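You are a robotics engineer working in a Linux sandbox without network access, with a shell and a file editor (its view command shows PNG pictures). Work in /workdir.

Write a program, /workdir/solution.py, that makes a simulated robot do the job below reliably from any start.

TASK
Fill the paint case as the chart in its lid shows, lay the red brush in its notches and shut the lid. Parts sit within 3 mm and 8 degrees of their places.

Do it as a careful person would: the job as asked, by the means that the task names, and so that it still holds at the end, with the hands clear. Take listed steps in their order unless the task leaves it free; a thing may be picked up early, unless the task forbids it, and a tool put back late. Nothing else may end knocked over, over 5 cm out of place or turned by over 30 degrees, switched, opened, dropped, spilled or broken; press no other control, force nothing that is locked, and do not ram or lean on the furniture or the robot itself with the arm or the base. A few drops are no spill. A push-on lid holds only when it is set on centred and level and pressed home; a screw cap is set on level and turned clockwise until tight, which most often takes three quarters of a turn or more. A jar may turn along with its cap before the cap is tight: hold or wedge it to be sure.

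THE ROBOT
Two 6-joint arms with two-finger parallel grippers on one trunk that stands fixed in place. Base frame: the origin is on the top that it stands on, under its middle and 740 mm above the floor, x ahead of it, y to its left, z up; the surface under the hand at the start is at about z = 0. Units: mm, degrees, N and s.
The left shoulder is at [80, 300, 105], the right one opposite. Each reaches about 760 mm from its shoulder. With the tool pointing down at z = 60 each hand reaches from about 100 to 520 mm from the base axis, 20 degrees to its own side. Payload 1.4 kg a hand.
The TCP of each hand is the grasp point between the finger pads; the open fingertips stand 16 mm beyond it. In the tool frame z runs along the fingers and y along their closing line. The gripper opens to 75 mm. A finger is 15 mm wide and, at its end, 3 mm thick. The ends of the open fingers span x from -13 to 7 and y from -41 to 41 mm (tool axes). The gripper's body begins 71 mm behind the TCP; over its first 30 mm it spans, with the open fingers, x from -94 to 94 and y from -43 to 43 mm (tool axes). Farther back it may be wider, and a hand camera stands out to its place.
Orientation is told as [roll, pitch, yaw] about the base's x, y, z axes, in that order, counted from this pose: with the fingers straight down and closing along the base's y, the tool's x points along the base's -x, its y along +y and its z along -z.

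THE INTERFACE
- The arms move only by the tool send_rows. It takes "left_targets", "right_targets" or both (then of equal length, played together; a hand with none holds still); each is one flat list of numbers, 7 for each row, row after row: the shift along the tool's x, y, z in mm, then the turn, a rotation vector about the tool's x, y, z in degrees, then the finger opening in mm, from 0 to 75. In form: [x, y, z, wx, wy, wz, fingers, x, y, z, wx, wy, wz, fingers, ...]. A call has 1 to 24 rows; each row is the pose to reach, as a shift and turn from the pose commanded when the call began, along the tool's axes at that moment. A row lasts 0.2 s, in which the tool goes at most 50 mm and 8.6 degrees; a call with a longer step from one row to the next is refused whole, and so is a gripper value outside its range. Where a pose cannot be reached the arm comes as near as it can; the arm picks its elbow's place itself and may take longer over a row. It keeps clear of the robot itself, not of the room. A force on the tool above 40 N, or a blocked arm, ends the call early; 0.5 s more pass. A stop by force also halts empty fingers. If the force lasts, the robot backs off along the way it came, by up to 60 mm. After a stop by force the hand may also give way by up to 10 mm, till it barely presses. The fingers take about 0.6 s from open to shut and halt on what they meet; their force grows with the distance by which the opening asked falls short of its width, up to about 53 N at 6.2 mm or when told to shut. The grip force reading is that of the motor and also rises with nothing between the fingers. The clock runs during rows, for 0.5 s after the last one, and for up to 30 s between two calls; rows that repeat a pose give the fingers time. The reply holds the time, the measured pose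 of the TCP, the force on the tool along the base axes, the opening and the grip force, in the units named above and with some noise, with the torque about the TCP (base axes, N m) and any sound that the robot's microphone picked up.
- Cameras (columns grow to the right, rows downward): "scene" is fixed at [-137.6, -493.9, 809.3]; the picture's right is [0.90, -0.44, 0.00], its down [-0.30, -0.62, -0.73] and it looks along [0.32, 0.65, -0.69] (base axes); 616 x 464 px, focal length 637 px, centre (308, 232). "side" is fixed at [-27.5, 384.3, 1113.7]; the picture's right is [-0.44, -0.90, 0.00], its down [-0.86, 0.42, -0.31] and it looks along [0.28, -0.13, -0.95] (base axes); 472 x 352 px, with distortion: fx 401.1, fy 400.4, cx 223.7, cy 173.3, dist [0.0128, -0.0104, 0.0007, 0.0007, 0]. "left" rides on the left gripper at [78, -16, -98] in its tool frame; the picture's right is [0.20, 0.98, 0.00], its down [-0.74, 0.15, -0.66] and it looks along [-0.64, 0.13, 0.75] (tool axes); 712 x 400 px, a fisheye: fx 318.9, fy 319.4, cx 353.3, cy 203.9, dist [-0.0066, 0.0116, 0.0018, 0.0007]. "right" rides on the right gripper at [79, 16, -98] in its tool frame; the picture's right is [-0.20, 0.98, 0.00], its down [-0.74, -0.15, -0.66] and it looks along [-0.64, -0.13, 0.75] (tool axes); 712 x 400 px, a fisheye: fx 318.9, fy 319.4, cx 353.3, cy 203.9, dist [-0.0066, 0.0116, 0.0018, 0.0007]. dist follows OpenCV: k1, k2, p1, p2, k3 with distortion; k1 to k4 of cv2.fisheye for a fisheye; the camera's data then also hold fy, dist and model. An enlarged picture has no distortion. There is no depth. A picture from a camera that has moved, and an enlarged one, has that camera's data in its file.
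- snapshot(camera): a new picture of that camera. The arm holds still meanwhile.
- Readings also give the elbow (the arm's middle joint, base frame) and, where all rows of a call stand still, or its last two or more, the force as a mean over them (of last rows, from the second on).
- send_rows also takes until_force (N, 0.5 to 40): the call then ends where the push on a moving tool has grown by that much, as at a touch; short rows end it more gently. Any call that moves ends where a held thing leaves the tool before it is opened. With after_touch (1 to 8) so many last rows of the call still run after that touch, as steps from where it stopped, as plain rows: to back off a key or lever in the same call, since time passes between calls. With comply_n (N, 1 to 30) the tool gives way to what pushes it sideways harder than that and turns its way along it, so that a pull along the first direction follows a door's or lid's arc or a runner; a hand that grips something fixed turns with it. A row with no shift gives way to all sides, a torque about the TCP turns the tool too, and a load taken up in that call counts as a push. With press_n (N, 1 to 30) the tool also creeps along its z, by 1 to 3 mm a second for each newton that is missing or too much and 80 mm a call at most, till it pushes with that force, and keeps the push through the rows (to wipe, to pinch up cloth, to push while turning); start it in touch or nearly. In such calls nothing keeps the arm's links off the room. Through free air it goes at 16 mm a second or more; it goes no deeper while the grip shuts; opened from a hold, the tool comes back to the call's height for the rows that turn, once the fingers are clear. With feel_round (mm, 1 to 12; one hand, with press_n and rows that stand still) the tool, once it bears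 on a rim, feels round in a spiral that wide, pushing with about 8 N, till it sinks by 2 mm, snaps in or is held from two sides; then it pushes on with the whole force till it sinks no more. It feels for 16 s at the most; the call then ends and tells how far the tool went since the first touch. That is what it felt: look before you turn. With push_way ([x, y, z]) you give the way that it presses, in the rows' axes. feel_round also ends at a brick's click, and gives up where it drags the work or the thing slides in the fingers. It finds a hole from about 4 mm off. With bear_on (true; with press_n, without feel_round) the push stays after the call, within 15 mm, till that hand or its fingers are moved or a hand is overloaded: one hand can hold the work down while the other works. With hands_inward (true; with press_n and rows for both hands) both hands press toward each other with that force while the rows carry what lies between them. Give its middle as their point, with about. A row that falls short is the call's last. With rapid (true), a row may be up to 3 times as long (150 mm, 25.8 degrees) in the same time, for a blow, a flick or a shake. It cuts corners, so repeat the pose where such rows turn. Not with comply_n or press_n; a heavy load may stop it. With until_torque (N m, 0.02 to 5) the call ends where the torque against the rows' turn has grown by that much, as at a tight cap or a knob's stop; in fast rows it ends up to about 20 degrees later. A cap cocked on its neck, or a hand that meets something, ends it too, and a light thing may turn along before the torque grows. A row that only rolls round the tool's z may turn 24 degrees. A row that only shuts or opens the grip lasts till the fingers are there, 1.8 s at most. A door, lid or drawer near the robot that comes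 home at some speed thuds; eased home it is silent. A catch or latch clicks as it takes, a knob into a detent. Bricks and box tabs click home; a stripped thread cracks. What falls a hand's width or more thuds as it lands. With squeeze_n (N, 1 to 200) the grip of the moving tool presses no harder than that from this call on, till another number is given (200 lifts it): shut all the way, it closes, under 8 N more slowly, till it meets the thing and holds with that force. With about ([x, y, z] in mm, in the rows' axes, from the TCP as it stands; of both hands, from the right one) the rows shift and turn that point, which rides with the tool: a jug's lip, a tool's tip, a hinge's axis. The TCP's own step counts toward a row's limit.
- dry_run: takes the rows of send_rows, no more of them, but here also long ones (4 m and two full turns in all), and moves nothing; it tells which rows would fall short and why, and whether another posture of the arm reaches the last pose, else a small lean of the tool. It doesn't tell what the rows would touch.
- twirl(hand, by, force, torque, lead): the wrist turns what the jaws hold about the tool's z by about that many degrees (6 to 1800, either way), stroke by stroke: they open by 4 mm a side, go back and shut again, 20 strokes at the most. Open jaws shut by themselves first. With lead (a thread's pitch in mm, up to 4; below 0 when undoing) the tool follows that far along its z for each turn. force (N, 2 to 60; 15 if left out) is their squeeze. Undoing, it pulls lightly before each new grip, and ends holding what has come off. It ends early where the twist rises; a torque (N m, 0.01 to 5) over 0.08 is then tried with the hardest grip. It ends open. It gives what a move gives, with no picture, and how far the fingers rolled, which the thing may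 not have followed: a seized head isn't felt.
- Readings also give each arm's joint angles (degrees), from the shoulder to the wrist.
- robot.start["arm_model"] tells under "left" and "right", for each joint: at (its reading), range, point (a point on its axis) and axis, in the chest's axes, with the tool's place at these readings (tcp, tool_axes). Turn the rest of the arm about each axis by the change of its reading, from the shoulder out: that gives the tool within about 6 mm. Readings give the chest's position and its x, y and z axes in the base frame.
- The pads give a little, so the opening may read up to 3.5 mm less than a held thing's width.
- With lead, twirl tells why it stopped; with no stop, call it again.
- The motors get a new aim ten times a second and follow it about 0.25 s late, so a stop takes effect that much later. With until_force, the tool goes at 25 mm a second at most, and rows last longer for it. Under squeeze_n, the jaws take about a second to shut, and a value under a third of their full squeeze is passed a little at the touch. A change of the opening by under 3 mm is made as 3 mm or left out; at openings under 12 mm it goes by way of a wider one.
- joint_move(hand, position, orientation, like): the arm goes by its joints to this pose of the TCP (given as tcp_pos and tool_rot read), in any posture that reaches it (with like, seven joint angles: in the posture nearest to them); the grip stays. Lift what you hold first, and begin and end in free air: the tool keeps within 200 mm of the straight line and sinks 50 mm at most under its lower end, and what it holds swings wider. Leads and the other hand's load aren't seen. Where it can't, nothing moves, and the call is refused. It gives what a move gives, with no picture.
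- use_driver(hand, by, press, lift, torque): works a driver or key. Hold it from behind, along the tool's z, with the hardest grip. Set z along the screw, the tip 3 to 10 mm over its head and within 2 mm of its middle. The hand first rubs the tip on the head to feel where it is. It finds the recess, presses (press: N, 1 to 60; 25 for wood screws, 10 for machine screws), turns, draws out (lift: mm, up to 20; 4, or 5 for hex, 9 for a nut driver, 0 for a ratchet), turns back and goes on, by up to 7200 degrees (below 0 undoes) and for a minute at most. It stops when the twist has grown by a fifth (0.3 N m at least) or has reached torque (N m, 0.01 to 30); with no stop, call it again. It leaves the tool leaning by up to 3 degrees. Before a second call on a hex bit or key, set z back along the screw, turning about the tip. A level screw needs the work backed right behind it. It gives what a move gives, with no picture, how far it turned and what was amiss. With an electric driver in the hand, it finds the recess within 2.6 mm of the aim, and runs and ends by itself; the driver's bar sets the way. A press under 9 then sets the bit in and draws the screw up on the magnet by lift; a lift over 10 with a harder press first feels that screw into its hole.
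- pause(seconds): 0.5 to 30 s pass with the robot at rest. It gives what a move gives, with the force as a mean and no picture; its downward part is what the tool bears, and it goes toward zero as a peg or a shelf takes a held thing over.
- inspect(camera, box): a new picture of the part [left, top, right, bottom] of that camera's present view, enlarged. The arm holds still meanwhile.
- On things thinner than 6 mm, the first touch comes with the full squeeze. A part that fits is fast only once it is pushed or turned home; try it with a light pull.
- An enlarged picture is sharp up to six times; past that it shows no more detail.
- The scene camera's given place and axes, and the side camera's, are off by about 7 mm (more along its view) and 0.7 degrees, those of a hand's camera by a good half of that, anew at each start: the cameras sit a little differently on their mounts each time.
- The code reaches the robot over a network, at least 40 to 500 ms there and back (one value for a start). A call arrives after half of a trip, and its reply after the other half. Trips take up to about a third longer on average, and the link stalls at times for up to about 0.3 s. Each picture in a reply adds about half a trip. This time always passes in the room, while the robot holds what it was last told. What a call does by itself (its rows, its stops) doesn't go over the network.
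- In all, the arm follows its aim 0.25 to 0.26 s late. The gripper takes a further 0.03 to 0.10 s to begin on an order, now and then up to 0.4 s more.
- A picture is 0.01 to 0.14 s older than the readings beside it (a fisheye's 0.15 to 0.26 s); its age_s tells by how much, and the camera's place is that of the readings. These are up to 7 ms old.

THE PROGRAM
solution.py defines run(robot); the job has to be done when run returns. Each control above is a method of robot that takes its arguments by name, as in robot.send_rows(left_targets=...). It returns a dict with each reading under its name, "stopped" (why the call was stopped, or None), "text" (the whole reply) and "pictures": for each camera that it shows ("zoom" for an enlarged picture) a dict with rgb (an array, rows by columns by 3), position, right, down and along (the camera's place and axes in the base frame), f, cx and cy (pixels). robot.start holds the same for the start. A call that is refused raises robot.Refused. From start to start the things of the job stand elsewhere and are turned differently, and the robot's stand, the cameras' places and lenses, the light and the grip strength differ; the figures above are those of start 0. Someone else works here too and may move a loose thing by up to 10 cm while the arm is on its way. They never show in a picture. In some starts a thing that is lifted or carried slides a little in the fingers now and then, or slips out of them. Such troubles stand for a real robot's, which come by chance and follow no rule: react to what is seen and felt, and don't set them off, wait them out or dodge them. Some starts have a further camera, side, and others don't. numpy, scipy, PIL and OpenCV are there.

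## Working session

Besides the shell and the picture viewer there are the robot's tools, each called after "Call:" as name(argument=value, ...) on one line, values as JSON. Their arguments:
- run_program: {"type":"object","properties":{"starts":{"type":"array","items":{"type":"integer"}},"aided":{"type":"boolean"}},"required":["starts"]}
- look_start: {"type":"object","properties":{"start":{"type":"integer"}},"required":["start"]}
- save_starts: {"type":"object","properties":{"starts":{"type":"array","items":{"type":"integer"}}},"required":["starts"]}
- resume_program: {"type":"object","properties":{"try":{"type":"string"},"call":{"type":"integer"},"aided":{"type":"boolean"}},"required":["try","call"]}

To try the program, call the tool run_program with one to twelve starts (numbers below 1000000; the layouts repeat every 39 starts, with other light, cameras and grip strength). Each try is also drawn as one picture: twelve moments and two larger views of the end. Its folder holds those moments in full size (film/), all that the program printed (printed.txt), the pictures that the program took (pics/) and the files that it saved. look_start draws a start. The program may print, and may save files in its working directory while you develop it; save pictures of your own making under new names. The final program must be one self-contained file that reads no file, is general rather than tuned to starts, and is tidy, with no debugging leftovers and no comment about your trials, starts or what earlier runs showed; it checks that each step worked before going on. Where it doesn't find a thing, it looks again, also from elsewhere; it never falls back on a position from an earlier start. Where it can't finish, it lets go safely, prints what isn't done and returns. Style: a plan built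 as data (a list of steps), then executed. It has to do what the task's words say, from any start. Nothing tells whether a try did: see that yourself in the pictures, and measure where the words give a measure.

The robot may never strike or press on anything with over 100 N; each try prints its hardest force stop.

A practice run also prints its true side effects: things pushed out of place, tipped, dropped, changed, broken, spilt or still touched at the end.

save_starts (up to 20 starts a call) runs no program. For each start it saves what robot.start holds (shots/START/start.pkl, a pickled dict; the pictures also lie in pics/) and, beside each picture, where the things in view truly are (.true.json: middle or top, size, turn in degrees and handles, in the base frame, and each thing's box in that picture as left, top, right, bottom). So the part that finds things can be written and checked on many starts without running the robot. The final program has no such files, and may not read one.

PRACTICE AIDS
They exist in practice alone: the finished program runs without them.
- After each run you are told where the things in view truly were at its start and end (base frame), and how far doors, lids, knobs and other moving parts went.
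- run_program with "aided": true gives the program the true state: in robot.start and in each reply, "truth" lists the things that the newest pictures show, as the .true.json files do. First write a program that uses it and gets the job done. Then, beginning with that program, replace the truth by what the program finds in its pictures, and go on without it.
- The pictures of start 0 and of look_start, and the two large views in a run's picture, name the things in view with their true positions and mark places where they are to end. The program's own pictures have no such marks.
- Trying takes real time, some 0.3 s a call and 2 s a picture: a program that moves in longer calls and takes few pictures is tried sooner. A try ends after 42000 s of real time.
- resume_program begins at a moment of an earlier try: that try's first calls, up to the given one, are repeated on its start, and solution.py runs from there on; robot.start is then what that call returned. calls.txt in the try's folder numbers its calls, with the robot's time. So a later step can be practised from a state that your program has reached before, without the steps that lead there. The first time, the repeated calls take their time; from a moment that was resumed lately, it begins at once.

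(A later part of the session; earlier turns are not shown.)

View /workdir/runs/021_start6/film.png

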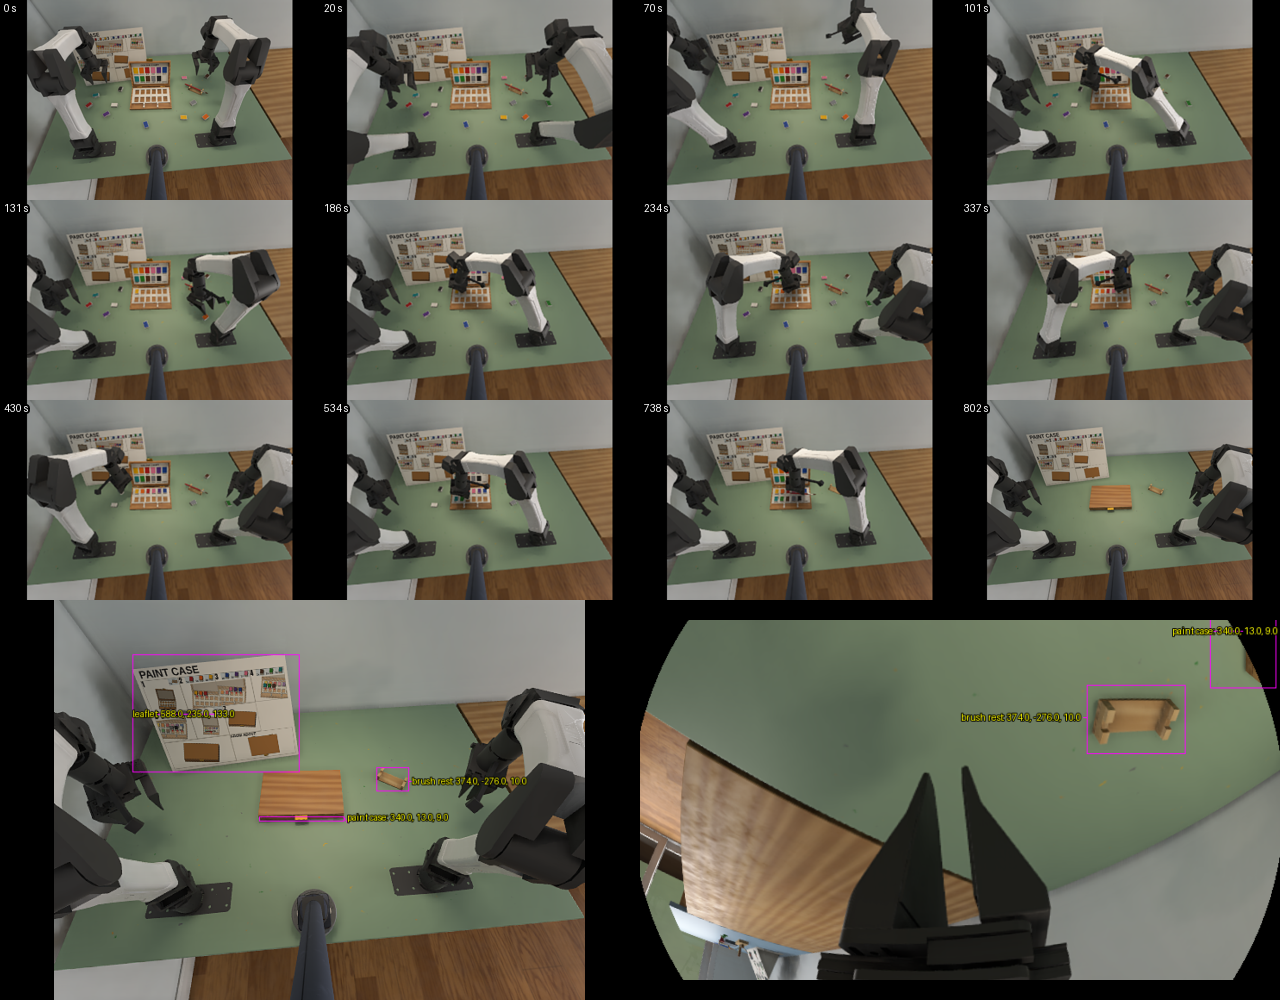

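```bash
cd /workdir; cat /tmp/all.txt; n=$(grep -n "attempt lay" runs/021_start6/dbg.txt | head -1 | cut -d: -f1); tail -n +$n runs/021_start6/dbg.txt | cut -c1-170; grep -E '!!|SOUND|STOP|load ' runs/021_start6/dbg.txt | cut -c1-150
```

```text
0 1:lid[248, 35]-99 12:NOWAY 3s
1 1:lid[293, -192]-99 8:lid[507, -207]-99 2s
2 5:lid[439, 100]-99 2s
3 0:lid[524, 55]-99 5:STUCK[500, -62]-99 6:STUCK[153, 258]-99 9:STUCK[584, -86]-99 2s
4 3:lid[499, -173]-99 5:lid[555, -51]-99 8:STUCK[626, -145]-99 2s
5 5:STUCK[163, 234]-1 2s
6 1:via 3s
7 1:via 7:via 9:STUCK[361, -244]-2 5s
8 3:via 8:via 5s
9 9:lid[517, -125]-99 2s
10 10:lid[441, 273]-99 1s
11 0:lid[427, 28]-99 1s
12 0:lid[526, 88]-99 1s
13 0:STUCK[333, 30]-99 10:via 12:NOWAY 4s
14 6:via 3s
15 5:via 3s
16 0:via 5s
17 1:via 2:via 6:via 8:via 12:NOWAY 11s
18 1:STUCK[636, -51]-99 3s
19 1:via 7:via 5s
20 5:lid[472, -179]-99 3s
21 6:via 7:STUCK[294, 80]-99 12:NOWAY 5s
22 6:via 5s
23 1:lid[300, -223]-99 2s
24 7:STUCK[212, 95]-99 10:STUCK[133, 388]-99 12:STUCK[510, -63]-99 3s
25 7:lid[362, -20]-99 12:NOWAY 3s
26 3s
27 3s
28 3:STUCK[176, -250]-99 3s
29 3:via 9:lid[504, -261]-99 5s
30 1:via 6s
31 1:lid[466, -186]-99 3s
32 0:STUCK[202, 45]-99 7:STUCK[593, 62]-99 8:via 12:NOWAY 5s
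33 0:via 4s
34 9:STUCK[584, -122]-99 3s
35 1:lid[369, -75]-99 6:lid[480, 24]-99 3s
36 4:via 5:lid[386, 140]-99 3s
37 0:via 7:STUCK[34, -161]-99 4s
38 4:lid[426, 138]-99 5:STUCK[464, 228]-99 3s
[391 p163 t715] attempt lay the brush in its notches
[391 p163 t715]  pick brush(374 -271 18 y-125 t0) Move(23.3 right w9 (1 -0 11 y-0 t0) ->(279 19 15 y-92 t0))
[391 p163 t715]   travel left (225 395 130 y-150 t10) 
[392 p163 t721]   travel right (374 -272 89 y-125 t0) 25.0 
[394 p164 t724]   pic right case ('0.86', (5, 1)) pans 0 as 0 chart 12 brush (3, 1) [ 1.3  0.2 -0.  -0.8 -1.7  1.7]
[396 p165 t728]   close [ 0.5 -0.1  0.4 -0.  -0.3  0.3] [ 1.3  0.2 -0.  -0.8 -1.7  1.7]
[399 p165 t734]  lay_in_notches right
[399 p165 t734]   travel right (279 18 55 y-92 t0) True
[401 p166 t738]    pic right case ('0.89', (6, 1)) pans 0 as 0 chart 12 brush None [ 1.2  0.2  0.  -0.8 -1.7  1.7]
[403 p167 t741]   pic right case ('0.93', (6, 1)) pans 0 as 0 chart 12 brush None [ 1.2  0.2  0.1 -0.6 -1.6  1.8]
[404 p168 t741]   brush off [ 1.3 -0.3 30.1  0.1 -0.4  0.7] held [-2.1  0.2 10. ]
[406 p169 t745]   brush off [-0.6 -1.  15.1 -0.   0.5 -0.6] held [-2.1  0.2 10. ]
[408 p170 t747]   brush off [ 0.4 -0.5  8.3  0.2 -0.   0. ] held [-2.   0.   9.9]
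[409 p170 t750]   let_go right 16.0 
[411 p170 t753]   confirm_brush right
[412 p171 t753]    laid [ -0.1 -57.8  16.4   0.3   0.9   0.8] [ -0.1 -57.6  15.1  -0.    0.    0.7]
[412 p171 t753] attempt shut the lid
[412 p171 t753]  ease_lid_down
[412 p171 t753]   take_lid Fork(left -104 1   -4.0)
[412 p171 t753]    travel right (225 -395 130 y150 t10) 
[413 p171 t760]    travel left (472 121 189 y84 t21) 75.0 True
[415 p172 t764]     pic left case ('0.83', (7, 1)) pans 0 as 0 chart 12 brush (5, 1) [ 2.5  0.6 -0.1  3.1 -2.8 -0.6]
[417 p173 t766]    pic left case ('0.85', (6, 1)) pans 0 as 0 chart 12 brush (5, 1) [ 2.5  0.7 -0.2  3.2 -2.7 -0.6]
[420 p173 t771]    turn_lid Fork(left -104 1   -4.0) 95.0 
[423 p173 t777]    lid width 18.9
[423 p173 t777]    turn_lid Fork(left -104 1   -4.0) -4.0
[428 p173 t790]     SOUND heard: thud
[430 p173 t794]  view
[432 p174 t797]   pic left case ('0.94', (5, 1)) pans 0 as 0 chart 12 brush (5, 1) [ 2.5  0.7 -0.2  3.2 -2.7 -0.6]
[432 p174 t797]   = True
[432 p174 t797] attempt draw the hands back
[432 p174 t797]  travel left (225 395 130 y-150 t10) 
[106 p51 t205]   !! Moved the pan was not where it had been
[147 p67 t280]     load 0.72/110 slipped 0.79/110
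[149 p68 t283]     load 0.72/110 slipped 0.84/110
[190 p83 t363]   !! Moved the pan was not where it had been
[375 p157 t688]     load 0.66/124 slipped 0.66/124
[377 p158 t693]     load 0.67/123 slipped 0.75/119
[379 p159 t697]     load 0.67/123 slipped 0.76/121
[428 p173 t790]     SOUND heard: thud
```

```bash
cd /workdir && ls && wc -l src/*.py
```

```text
dev
pics
runs
shots
solution.py
src
start0
view
   325 src/10_geometry.py
   135 src/20_space.py
   285 src/30_picture.py
   148 src/40_models.py
    82 src/45_table.py
   175 src/47_find.py
   231 src/50_arm.py
   128 src/52_parts.py
   191 src/55_scene.py
   134 src/60_job.py
   366 src/62_carry.py
   172 src/64_lid.py
   290 src/70_survey.py
  2662 total
```

```bash
cd /workdir && cat src/10_geometry.py src/20_space.py
```

```text
import itertools
from contextlib import suppress
from dataclasses import dataclass, field
from functools import cached_property, partial

import cv2
import numpy as np
from scipy import ndimage
from scipy.optimize import least_squares, linear_sum_assignment
from scipy.spatial.transform import Rotation

# ---------------------------------------------------------------------------
# Frames
# ---------------------------------------------------------------------------

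TOOL_DOWN = np.diag([-1.0, 1.0, -1.0])


def rot(axis, degrees):
    """Rotation matrices about a base axis (0, 1, 2); degrees may be an array."""
    a = np.radians(np.asarray(degrees, float))
    i, j = (axis + 1) % 3, (axis + 2) % 3
    m = np.zeros(a.shape + (3, 3))
    m[..., axis, axis] = 1
    m[..., i, i] = m[..., j, j] = np.cos(a)
    m[..., j, i] = np.sin(a)
    m[..., i, j] = -np.sin(a)
    return m


def frame(r=np.eye(3), p=(0, 0, 0)):
    r, p = np.asarray(r, float), np.asarray(p, float)
    t = np.zeros(np.broadcast_shapes(r.shape[:-2], p.shape[:-1]) + (4, 4))
    t[..., :3, :3], t[..., :3, 3], t[..., 3, 3] = r, p, 1
    return t


def shift(x=0.0, y=0.0, z=0.0):
    return frame(p=(x, y, z))


def flat(x, y, yaw, z=0.0):
    return frame(rot(2, yaw), (x, y, z))


def inv(t):
    r = np.swapaxes(t[..., :3, :3], -1, -2)
    return frame(r, -(r @ t[..., :3, 3:])[..., 0])


def apply(t, points):
    return np.asarray(points, float) @ np.swapaxes(t[..., :3, :3], -1, -2) + (
        t[:3, 3] if t.ndim == 2 else t[..., None, :3, 3])


def to_vector(t):
    """Shift (mm) and rotation vector (degrees) of a frame."""
    return np.concatenate([t[..., :3, 3], Rotation.from_matrix(t[..., :3, :3]).as_rotvec(degrees=True)], -1)


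def from_vector(v):
    v = np.asarray(v, float)
    return frame(Rotation.from_rotvec(v[..., 3:], degrees=True).as_matrix(), v[..., :3])


def between(a, b, fractions):
    return a @ from_vector(np.outer(fractions, to_vector(inv(a) @ b)))


def yaw_of(t):
    return np.degrees(np.arctan2(t[..., 1, 0], t[..., 0, 0]))


def tilt_of(t):
    return np.degrees(np.arccos(np.clip(t[..., 2, 2], -1, 1)))


def level(t, z=0.0):
    return flat(t[0, 3], t[1, 3], yaw_of(t), z)


def wrap(degrees, period=360.0):
    return (degrees + period / 2) % period - period / 2


def norm(v):
    return np.linalg.norm(v, axis=-1)


def unit(v):
    return v / np.maximum(norm(v), 1e-9)[..., None]


def line(a, b, step):
    a, b = np.asarray(a, float), np.asarray(b, float)
    return np.linspace(a, b, max(2, int(np.ceil(norm(b - a) / step)) + 1))


def loop(half_x, half_y, z, step):
    """Points round a rectangle."""
    corners = np.array([(-half_x, -half_y, z), (half_x, -half_y, z), (half_x, half_y, z), (-half_x, half_y, z)])
    sides = [line(a, b, step) for a, b in zip(corners, np.roll(corners, -1, 0))]
    return np.vstack([(side[1:] + side[:-1]) / 2 for side in sides])


def grid(*axes):
    return np.stack(np.meshgrid(*axes, indexing="ij"), -1).reshape(-1, len(axes)).astype(float)


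# ---------------------------------------------------------------------------
# The things of the job (mm). The case's x runs along its hinge, its y toward it.
# ---------------------------------------------------------------------------

PAN = np.array([24.0, 36.0, 15.0])
CASE_HALF = (122.0, 80.0)
TRAY_Z, FLOOR_Z = 11.0, 6.0
TRAY = (115.0, -40.0, 73.0)
WELL_HALF = (12.5, 18.5)
PAINT_HALF, PAINT_Z, PAN_ROUND = (10.66, 16.66), (14.05, 14.5), 0.9
WELLS = [(35.0 * (column - 2.5), y) for y in (42.0, -14.0) for column in range(6)]
NOTCH_X, NOTCH_Y, NOTCH_TOP = 40.0, -57.0, 18.0
HINGE = (0.0, 82.0, 12.0)
LID_LENGTH, LID_INNER, LID_OUTER, LID_OPEN = 163.0, -1.0, 18.0, 112.0
SWATCHES = np.array([(35.0 * (column - 2.5), y, 13.5) for y in (-106.0, -51.0) for column in range(6)])
BRUSH_HALF, BRUSH_RADIUS, BRUSH_END, FERRULE = 78.0, 4.5, 8.0, (30.0, 60.0)
REST_Z, LAID_Z = 18.0, 15.0
BRUSH_GOALS = shift(0, NOTCH_Y, LAID_Z)[None]
SEATS = np.array([shift(x, y, FLOOR_Z) for x, y in WELLS])


def well_goals(well):
    """A pan may sit in its well either way round."""
    return SEATS[well] @ frame(rot(2, (0, 180)))


def lid_frame(case, angle):
    """Origin on the hinge; shut, the lid lies along -y and above z = 0."""
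    return case @ frame(rot(0, -angle), HINGE)


# ---------------------------------------------------------------------------
# The arms
# ---------------------------------------------------------------------------

SIDE = {"left": 1.0, "right": -1.0}
UPPER_ARM, FOREARM, WRIST_LINK = 264.0, (245.0, 60.0), 74.0
WRIST_IN_TOOL = np.array([-44.0, 0.0, -166.3])
FLANGE = np.array([[0.0, 0.0, 1.0], [0.0, 1.0, 0.0], [-1.0, 0.0, 0.0]])
JOINT_LOW = np.array([-140.0, -80.0, 14.0, -88.0, -88.0, -118.0])
JOINT_HIGH = np.array([140.0, 118.0, 175.0, 88.0, 88.0, 118.0])
TIP_Z, TIP_FRONT, TIP_BACK = 16.0, 6.5, -4.5


def arm_base(side):
    return np.array([60.0, 300.0 * SIDE[side], 105.0])


def joints_of(side, tool):
    """Joint angles (swing, shoulder, elbow, wrist pitch, wrist yaw, roll) for tool frames."""
    r = tool[..., :3, :3]
    w = tool[..., :3, 3] + r @ WRIST_IN_TOOL - arm_base(side)
    swing = np.degrees(np.arctan2(w[..., 1], w[..., 0]))
    m = rot(2, -swing) @ r @ FLANGE.T
    yaw = np.degrees(np.arcsin(np.clip(m[..., 1, 0], -1, 1)))
    pitch = np.degrees(np.arctan2(-m[..., 2, 0], m[..., 0, 0]))
    m = rot(2, -yaw) @ rot(1, -pitch) @ m
    roll = np.degrees(np.arctan2(m[..., 2, 1], m[..., 1, 1]))
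    out = np.hypot(w[..., 0], w[..., 1]) - 20 - WRIST_LINK * np.cos(np.radians(pitch))
    up = w[..., 2] + WRIST_LINK * np.sin(np.radians(pitch))
    span = np.hypot(out, up)
    cosine = (UPPER_ARM ** 2 + span ** 2 - np.hypot(*FOREARM) ** 2) / (2 * UPPER_ARM * span)
    shoulder = np.arctan2(out, up) - np.arccos(np.clip(cosine, -1, 1))
    fore = np.degrees(np.arctan2(UPPER_ARM * np.cos(shoulder) - up, out - UPPER_ARM * np.sin(shoulder))
                      + np.arctan2(FOREARM[1], FOREARM[0]))
    shoulder = np.degrees(shoulder)
    elbow = fore - shoulder + 90 - 300 * np.maximum(cosine - 1, 0)
    return np.stack([swing, shoulder, elbow, pitch - fore, yaw, roll], -1)


def links_of(side, q):
    """Frames of the upper arm, the forearm, the wrist and the tool."""
    upper = frame(rot(2, q[..., 0]), arm_base(side)) @ frame(rot(1, q[..., 1]), (20, 0, 0))
    fore = upper @ frame(rot(1, q[..., 2] - 90), (0, 0, UPPER_ARM))
    wrist = fore @ frame(rot(1, q[..., 3]), (FOREARM[0], 0, FOREARM[1]))
    tool = wrist @ frame(rot(2, q[..., 4]) @ rot(0, q[..., 5]) @ FLANGE, (WRIST_LINK, 0, 0))
    return upper, fore, wrist, tool @ shift(*-WRIST_IN_TOOL)


def joint_room(q):
    return np.minimum(q - JOINT_LOW, JOINT_HIGH - q).min(-1)


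def balls(points, radius):
    points = np.asarray(points, float).reshape(-1, 3)
    return np.column_stack([points, np.full(len(points), float(radius))])


LINK_BALLS = (
    balls(line((0, 0, 90), (0, 0, UPPER_ARM), 45), 44),
    np.vstack([balls((0, 0, 40), 50), balls(line((50, 0, 60), (200, 0, 60), 40), 38),
               balls((FOREARM[0], 0, FOREARM[1]), 50)]),
    np.vstack([balls([(45, 0, 0), (74, 0, 0)], 40), balls([(72, 0, 50), (72, 0, 78)], 43)]),
)
# A finger's sections: z, its front and back x, and its thickness there.
FINGER = np.array([(15.5, 6.8, -5, 2.2), (6, 7, -12.5, 4), (-4, 7, -20.5, 6), (-15, 7.5, -30, 8.5), (-27, 11, -50, 14),
                   (-37, 13, -72, 18), (-45, 14, -96, 22), (-58, 15, -96, 26), (-70, 15, -96, 26)], float)
FINGER_POINTS = np.vstack([line((front, y, z), (back, y, z), 6 if z > 0 else 22)
                           for z, front, back, thick in FINGER for y in ((0, thick) if z > -20 else (thick,))])


def hand_balls(side, opening):
    fingers = [(FINGER_POINTS + (0, opening / 2, 0)) * (1, s, 1) for s in (1, -1)]
    camera = np.array([86.0, -17.0 * SIDE[side], -106.0])
    return np.vstack([
        balls(fingers, 0),
        balls(grid((-82, -44, -6), (-32, 0, 32), (-68,)), 15),
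        balls((-84, 0, -88), 20),
        balls(line((-44, 0, -85), (-44, 0, -160), 25), 32),
        balls(line((0, camera[1] / 3, -108), camera, 18), 9),
        balls(camera, 21),
    ])


def arm_balls(side, q, opening, load=None):
    """Centres and radii of balls that enclose the arm; load is more balls in the tool frame."""
    hand = hand_balls(side, opening)
    parts = LINK_BALLS + (hand if load is None else np.vstack([hand, load]),)
    centres = [apply(t, part[:, :3]) for t, part in zip(links_of(side, q), parts)]
    return np.concatenate(centres, -2), np.concatenate([part[:, 3] for part in parts])


# ---------------------------------------------------------------------------
# Obstacles
# ---------------------------------------------------------------------------

@dataclass
class Box:
    pose: np.ndarray
    half: np.ndarray
    pad: float = 0.0

    @property
    def top(self):
        return self.pose[2, 3] + np.abs(self.pose[2, :3]) @ self.half + self.pad

    def distance(self, points):
        d = np.abs(apply(inv(self.pose), points)) - self.half
        return norm(np.maximum(d, 0)) + np.minimum(d.max(-1), 0) - self.pad

    def blocks(self, points, eye):
        """Whether the box stands between the points and the eye."""
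        start, end = apply(inv(self.pose), points), apply(inv(self.pose), eye)
        way = np.where(np.abs(end - start) < 1e-9, 1e-9, end - start)
        reach = (self.half + self.pad) * np.sign(way)
        enters, leaves = ((-reach - start) / way).max(-1), ((reach - start) / way).min(-1)
        return (enters < leaves) & (leaves > 0) & (enters < 1)

    def corners(self):
        return apply(self.pose, grid(*[(-1, 1)] * 3) * (self.half + self.pad))


@dataclass
class Rod:
    a: np.ndarray
    b: np.ndarray
    radius: float

    @property
    def top(self):
        return max(self.a[2], self.b[2]) + self.radius

    def distance(self, points):
        axis = np.subtract(self.b, self.a)
        along = np.clip((points - self.a) @ axis / (axis @ axis), 0, 1)
        return norm(points - self.a - along[..., None] * axis) - self.radius


def block(pose, low, high, pad=0.0):
    low, high = np.array(low, float), np.array(high, float)
    return Box(pose @ shift(*(low + high) / 2), (high - low) / 2, pad)


def in_sight(points, eye, boxes):
    seen = np.ones(np.shape(points)[:-1], bool)
    for box in boxes:
        seen = seen & ~box.blocks(points, eye)
    return seen


def pan_block(pose, pad=0.0):
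    return block(pose, PAN * (-0.5, -0.5, 0), PAN * (0.5, 0.5, 1), pad)


def case_blocks(case):
    (x, y), (side, front, back) = CASE_HALF, TRAY
    return [block(case, (-x, front, 0), (x, y, TRAY_Z)), block(case, (-x, -y, 0), (x, front, FLOOR_Z)),
            block(case, (-x, -y, 0), (x, -back, TRAY_Z)),
            block(case, (-x, -y, 0), (-side, y, TRAY_Z)), block(case, (side, -y, 0), (x, y, TRAY_Z))]


def notch_blocks(case):
    return [block(case, (x - 4, -73, 0), (x + 4, -40, NOTCH_TOP)) for x in (-NOTCH_X, NOTCH_X)]


def lid_blocks(case, angle):
    lid = lid_frame(case, angle)
    return [block(lid, (-CASE_HALF[0], -LID_LENGTH, LID_INNER), (CASE_HALF[0], 0, LID_OUTER)),
            block(lid, (-19, -LID_LENGTH - 13, 8), (19, -LID_LENGTH, LID_OUTER + 1))]


def brush_block(pose, pad=0.0):
    return Box(pose, np.array([BRUSH_HALF, BRUSH_RADIUS, BRUSH_RADIUS]), pad)


def rest_blocks(rest):
    return [block(rest, (-45, -20, 0), (45, 20, 5))] + [block(rest, (x - 5, -20, 0), (x + 5, 20, 20)) for x in (-40, 40)]


POSTS = [Rod((0, 0, -20), (0, 0, 8), 52), Rod((0, 0, 30), (0, 0, 70), 38), Rod((0, 0, 90), (-190, 0, 635), 20),
         Rod((60, 300, 0), (70, 300, 105), 46), Rod((60, -300, 0), (70, -300, 105), 46)]
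FOOT_PLATES = [block(flat(60, y, 0), (-40, -102, 0), (40, 102, 6)) for y in (-300, 300)]
# The arms refuse to bring a hand nearer to their stands than this.
TRUNK = POSTS[:3] + [stand for y in (-300, 300) for stand in (
    block(flat(60, y, 0), (-23, -97, 0), (23, 97, 46), 18), Rod((60, y, 95), (60, y, 105), 70),
    Rod((60, y, 0), (60, y, 165), 50))]


class Space:
    """The room that one arm has among a set of obstacles, and ways through it."""

    LOW = 45.0
    TRAVEL_GAP = 12.0
    WEIGHTS = np.array([6.0, 1.0, 1.0, 2.0, 3.0, 3.0])

    def __init__(self, side, obstacles, opening, load=None, other=None, spoilt=()):
        self.side, self.opening, self.load, self.other, self.spoilt = side, opening, load, other, spoilt
        self.low = [o for o in obstacles if o.top < self.LOW]
        self.tall = [o for o in obstacles if o.top >= self.LOW]

    def gaps(self, tools):
        """Clearance (mm, 30 at most) for each tool frame; -99 where the joints don't reach."""
        tools = np.asarray(tools).reshape(-1, 4, 4)
        q = joints_of(self.side, tools)
        reached = joint_room(q) > 1.5
        result = np.full(len(tools), -99.0)
        if not reached.any():
            return result
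        centres, radii = arm_balls(self.side, q[reached], self.opening, self.load)
        lever = norm(centres - apply(tools[reached], [(0, 0, TIP_Z)]))
        radii = radii + 0.045 * np.clip(lever - 20, 0, 300)
        gap = np.minimum(centres[..., 2] - radii, 30.0)
        low = centres[..., 2] - radii < self.LOW + 30
        gap[low] = np.minimum(gap[low], self._distance(self.low, centres[low]) - radii[low])
        gap = np.minimum(gap, self._distance(self.tall, centres) - radii)
        outer = len(LINK_BALLS[0]) + len(LINK_BALLS[1]) - 1
        gap[:, outer:] = np.minimum(gap[:, outer:], self._distance(TRUNK, centres[:, outer:]) - radii[:, outer:])
        if self.other is not None:
            near, sizes = self.other
            squared = (centres ** 2).sum(-1)[..., None] + (near ** 2).sum(-1) - 2 * centres @ near.T
            gap = np.minimum(gap, (np.sqrt(np.maximum(squared, 0)) - sizes).min(-1) - radii)
        result[reached] = gap.min(-1)
        return result

    def dislike(self, tools):
        """How like each tool frame is to those at which something has gone wrong."""
        total = np.zeros(len(tools))
        for spoilt in self.spoilt:
            off = to_vector(inv(spoilt) @ tools)
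            total += 6 * ramp(norm(off[:, :3]), 70, 40) * ramp(norm(off[:, 3:]), 35, 5)
        return total

    @staticmethod
    def _distance(obstacles, points):
        d = np.full(points.shape[:-1], 999.0)
        for o in obstacles:
            d = np.minimum(d, o.distance(points))
        return d

    def coordinates(self, tool):
        """Bearing, radius and height about the arm's base; heading off the bearing, pitch and lean."""
        x, y = tool[:2, 3] - arm_base(self.side)[:2]
        bearing = np.degrees(np.arctan2(y, x))
        lean, pitch, yaw = Rotation.from_matrix(tool[:3, :3] @ TOOL_DOWN).as_euler("xyz", degrees=True)
        return np.array([bearing, np.hypot(x, y), tool[2, 3], wrap(yaw - bearing), pitch, lean])

    def tools(self, c):
        c = np.asarray(c, float)
        bearing = np.radians(c[..., 0])
        x, y = arm_base(self.side)[:2]
        place = np.stack([x + c[..., 1] * np.cos(bearing), y + c[..., 1] * np.sin(bearing), c[..., 2]], -1)
        return frame(rot(2, c[..., 0] + c[..., 3]) @ rot(1, c[..., 4]) @ rot(0, c[..., 5]) @ TOOL_DOWN, place)

    def length(self, a, b):
        return norm((b - a) * self.WEIGHTS)

    def steps(self, a, b, step=10.0):
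        return np.linspace(a, b, int(self.length(a, b) / step) + 2)

    def way(self, start, goal, rng):
        """Tool frames of a clear way from start to goal, or None. A loaded hand keeps its tilt and stays low."""
        ends = np.array([self.coordinates(start), self.coordinates(goal)])
        end_gaps = np.minimum(self.gaps(np.array([start, goal])), self.TRAVEL_GAP) - 1.0
        if end_gaps[1] < -8:
            return None

        def free(c):
            need = np.minimum(self.TRAVEL_GAP, (end_gaps + 0.06 * self.length(c[:, None], ends)).min(-1))
            if end_gaps[0] < -50:
                need = np.where(self.length(c, ends[0]) < 30, -100, np.maximum(need, 0))
            return self.gaps(self.tools(c)) >= need

        def clear(a, b):
            return free(self.steps(a, b)).all()

        corners = [ends[0], ends[1]] if clear(*ends) else self._search(ends, free, rng)
        if corners is None:
            return None
        for _ in range(30 if len(corners) > 2 else 0):
            dense = np.vstack([self.steps(a, b, 30)[:-1] for a, b in zip(corners, corners[1:])] + [corners[-1]])
            owner = np.concatenate([[k] * (len(self.steps(a, b, 30)) - 1)
                                    for k, (a, b) in enumerate(zip(corners, corners[1:]))] + [[len(corners) - 1]])
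            i, j = sorted(rng.integers(len(dense), size=2))
            if owner[j] > owner[i] and clear(dense[i], dense[j]):
                corners = corners[:owner[i] + 1] + [dense[i], dense[j]] + corners[owner[j] + 1:]
        return self.tools(np.vstack([self.steps(a, b, 15)[1:] for a, b in zip(corners, corners[1:])]))

    def _search(self, ends, free, rng):
        """Grow a tree from either end until the two meet."""
        trees = [[(ends[0], None)], [(ends[1], None)]]

        def grow(tree, target):
            k = int(np.argmin(self.length(np.array([c for c, _ in tree]), target)))
            steps = self.steps(tree[k][0], target)
            ok = free(steps)
            n = len(ok) if ok.all() else int(np.argmin(ok))
            for c in [*steps[6:n - 1:8], *(steps[n - 1:n] if n > 1 else [])]:
                tree.append((c, k))
                k = len(tree) - 1
            return k, ok.all()

        def branch(tree, k):
            return [] if k is None else branch(tree, tree[k][1]) + [tree[k][0]]

        low, high = ends.min(0), ends.max(0)
        for attempt in range(400):
            width = min(1.0, 0.25 + attempt / 80)
            loose = width if self.load is None else max(0.0, width - 0.6)
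            below = np.array([25, 60 + 200 * width, 0, 60 * width, 45 * loose, 30 * loose])
            above = np.array([25, 120 * width, 30 + 200 * (width if self.load is None else width ** 2),
                              60 * width, 15 * loose, 30 * loose])
            targets = rng.uniform(np.maximum(low - below, (-150, 110, 0, -125, -70, -70)), high + above, (12, 6))
            targets = targets[free(targets)]
            if len(targets):
                first = attempt % 2
                i, _ = grow(trees[first], targets[0])
                j, met = grow(trees[1 - first], trees[first][i][0])
                if met:
                    corners = branch(trees[first], i) + branch(trees[1 - first], j)[::-1]
                    return corners[::-1] if first else corners
        return None
```

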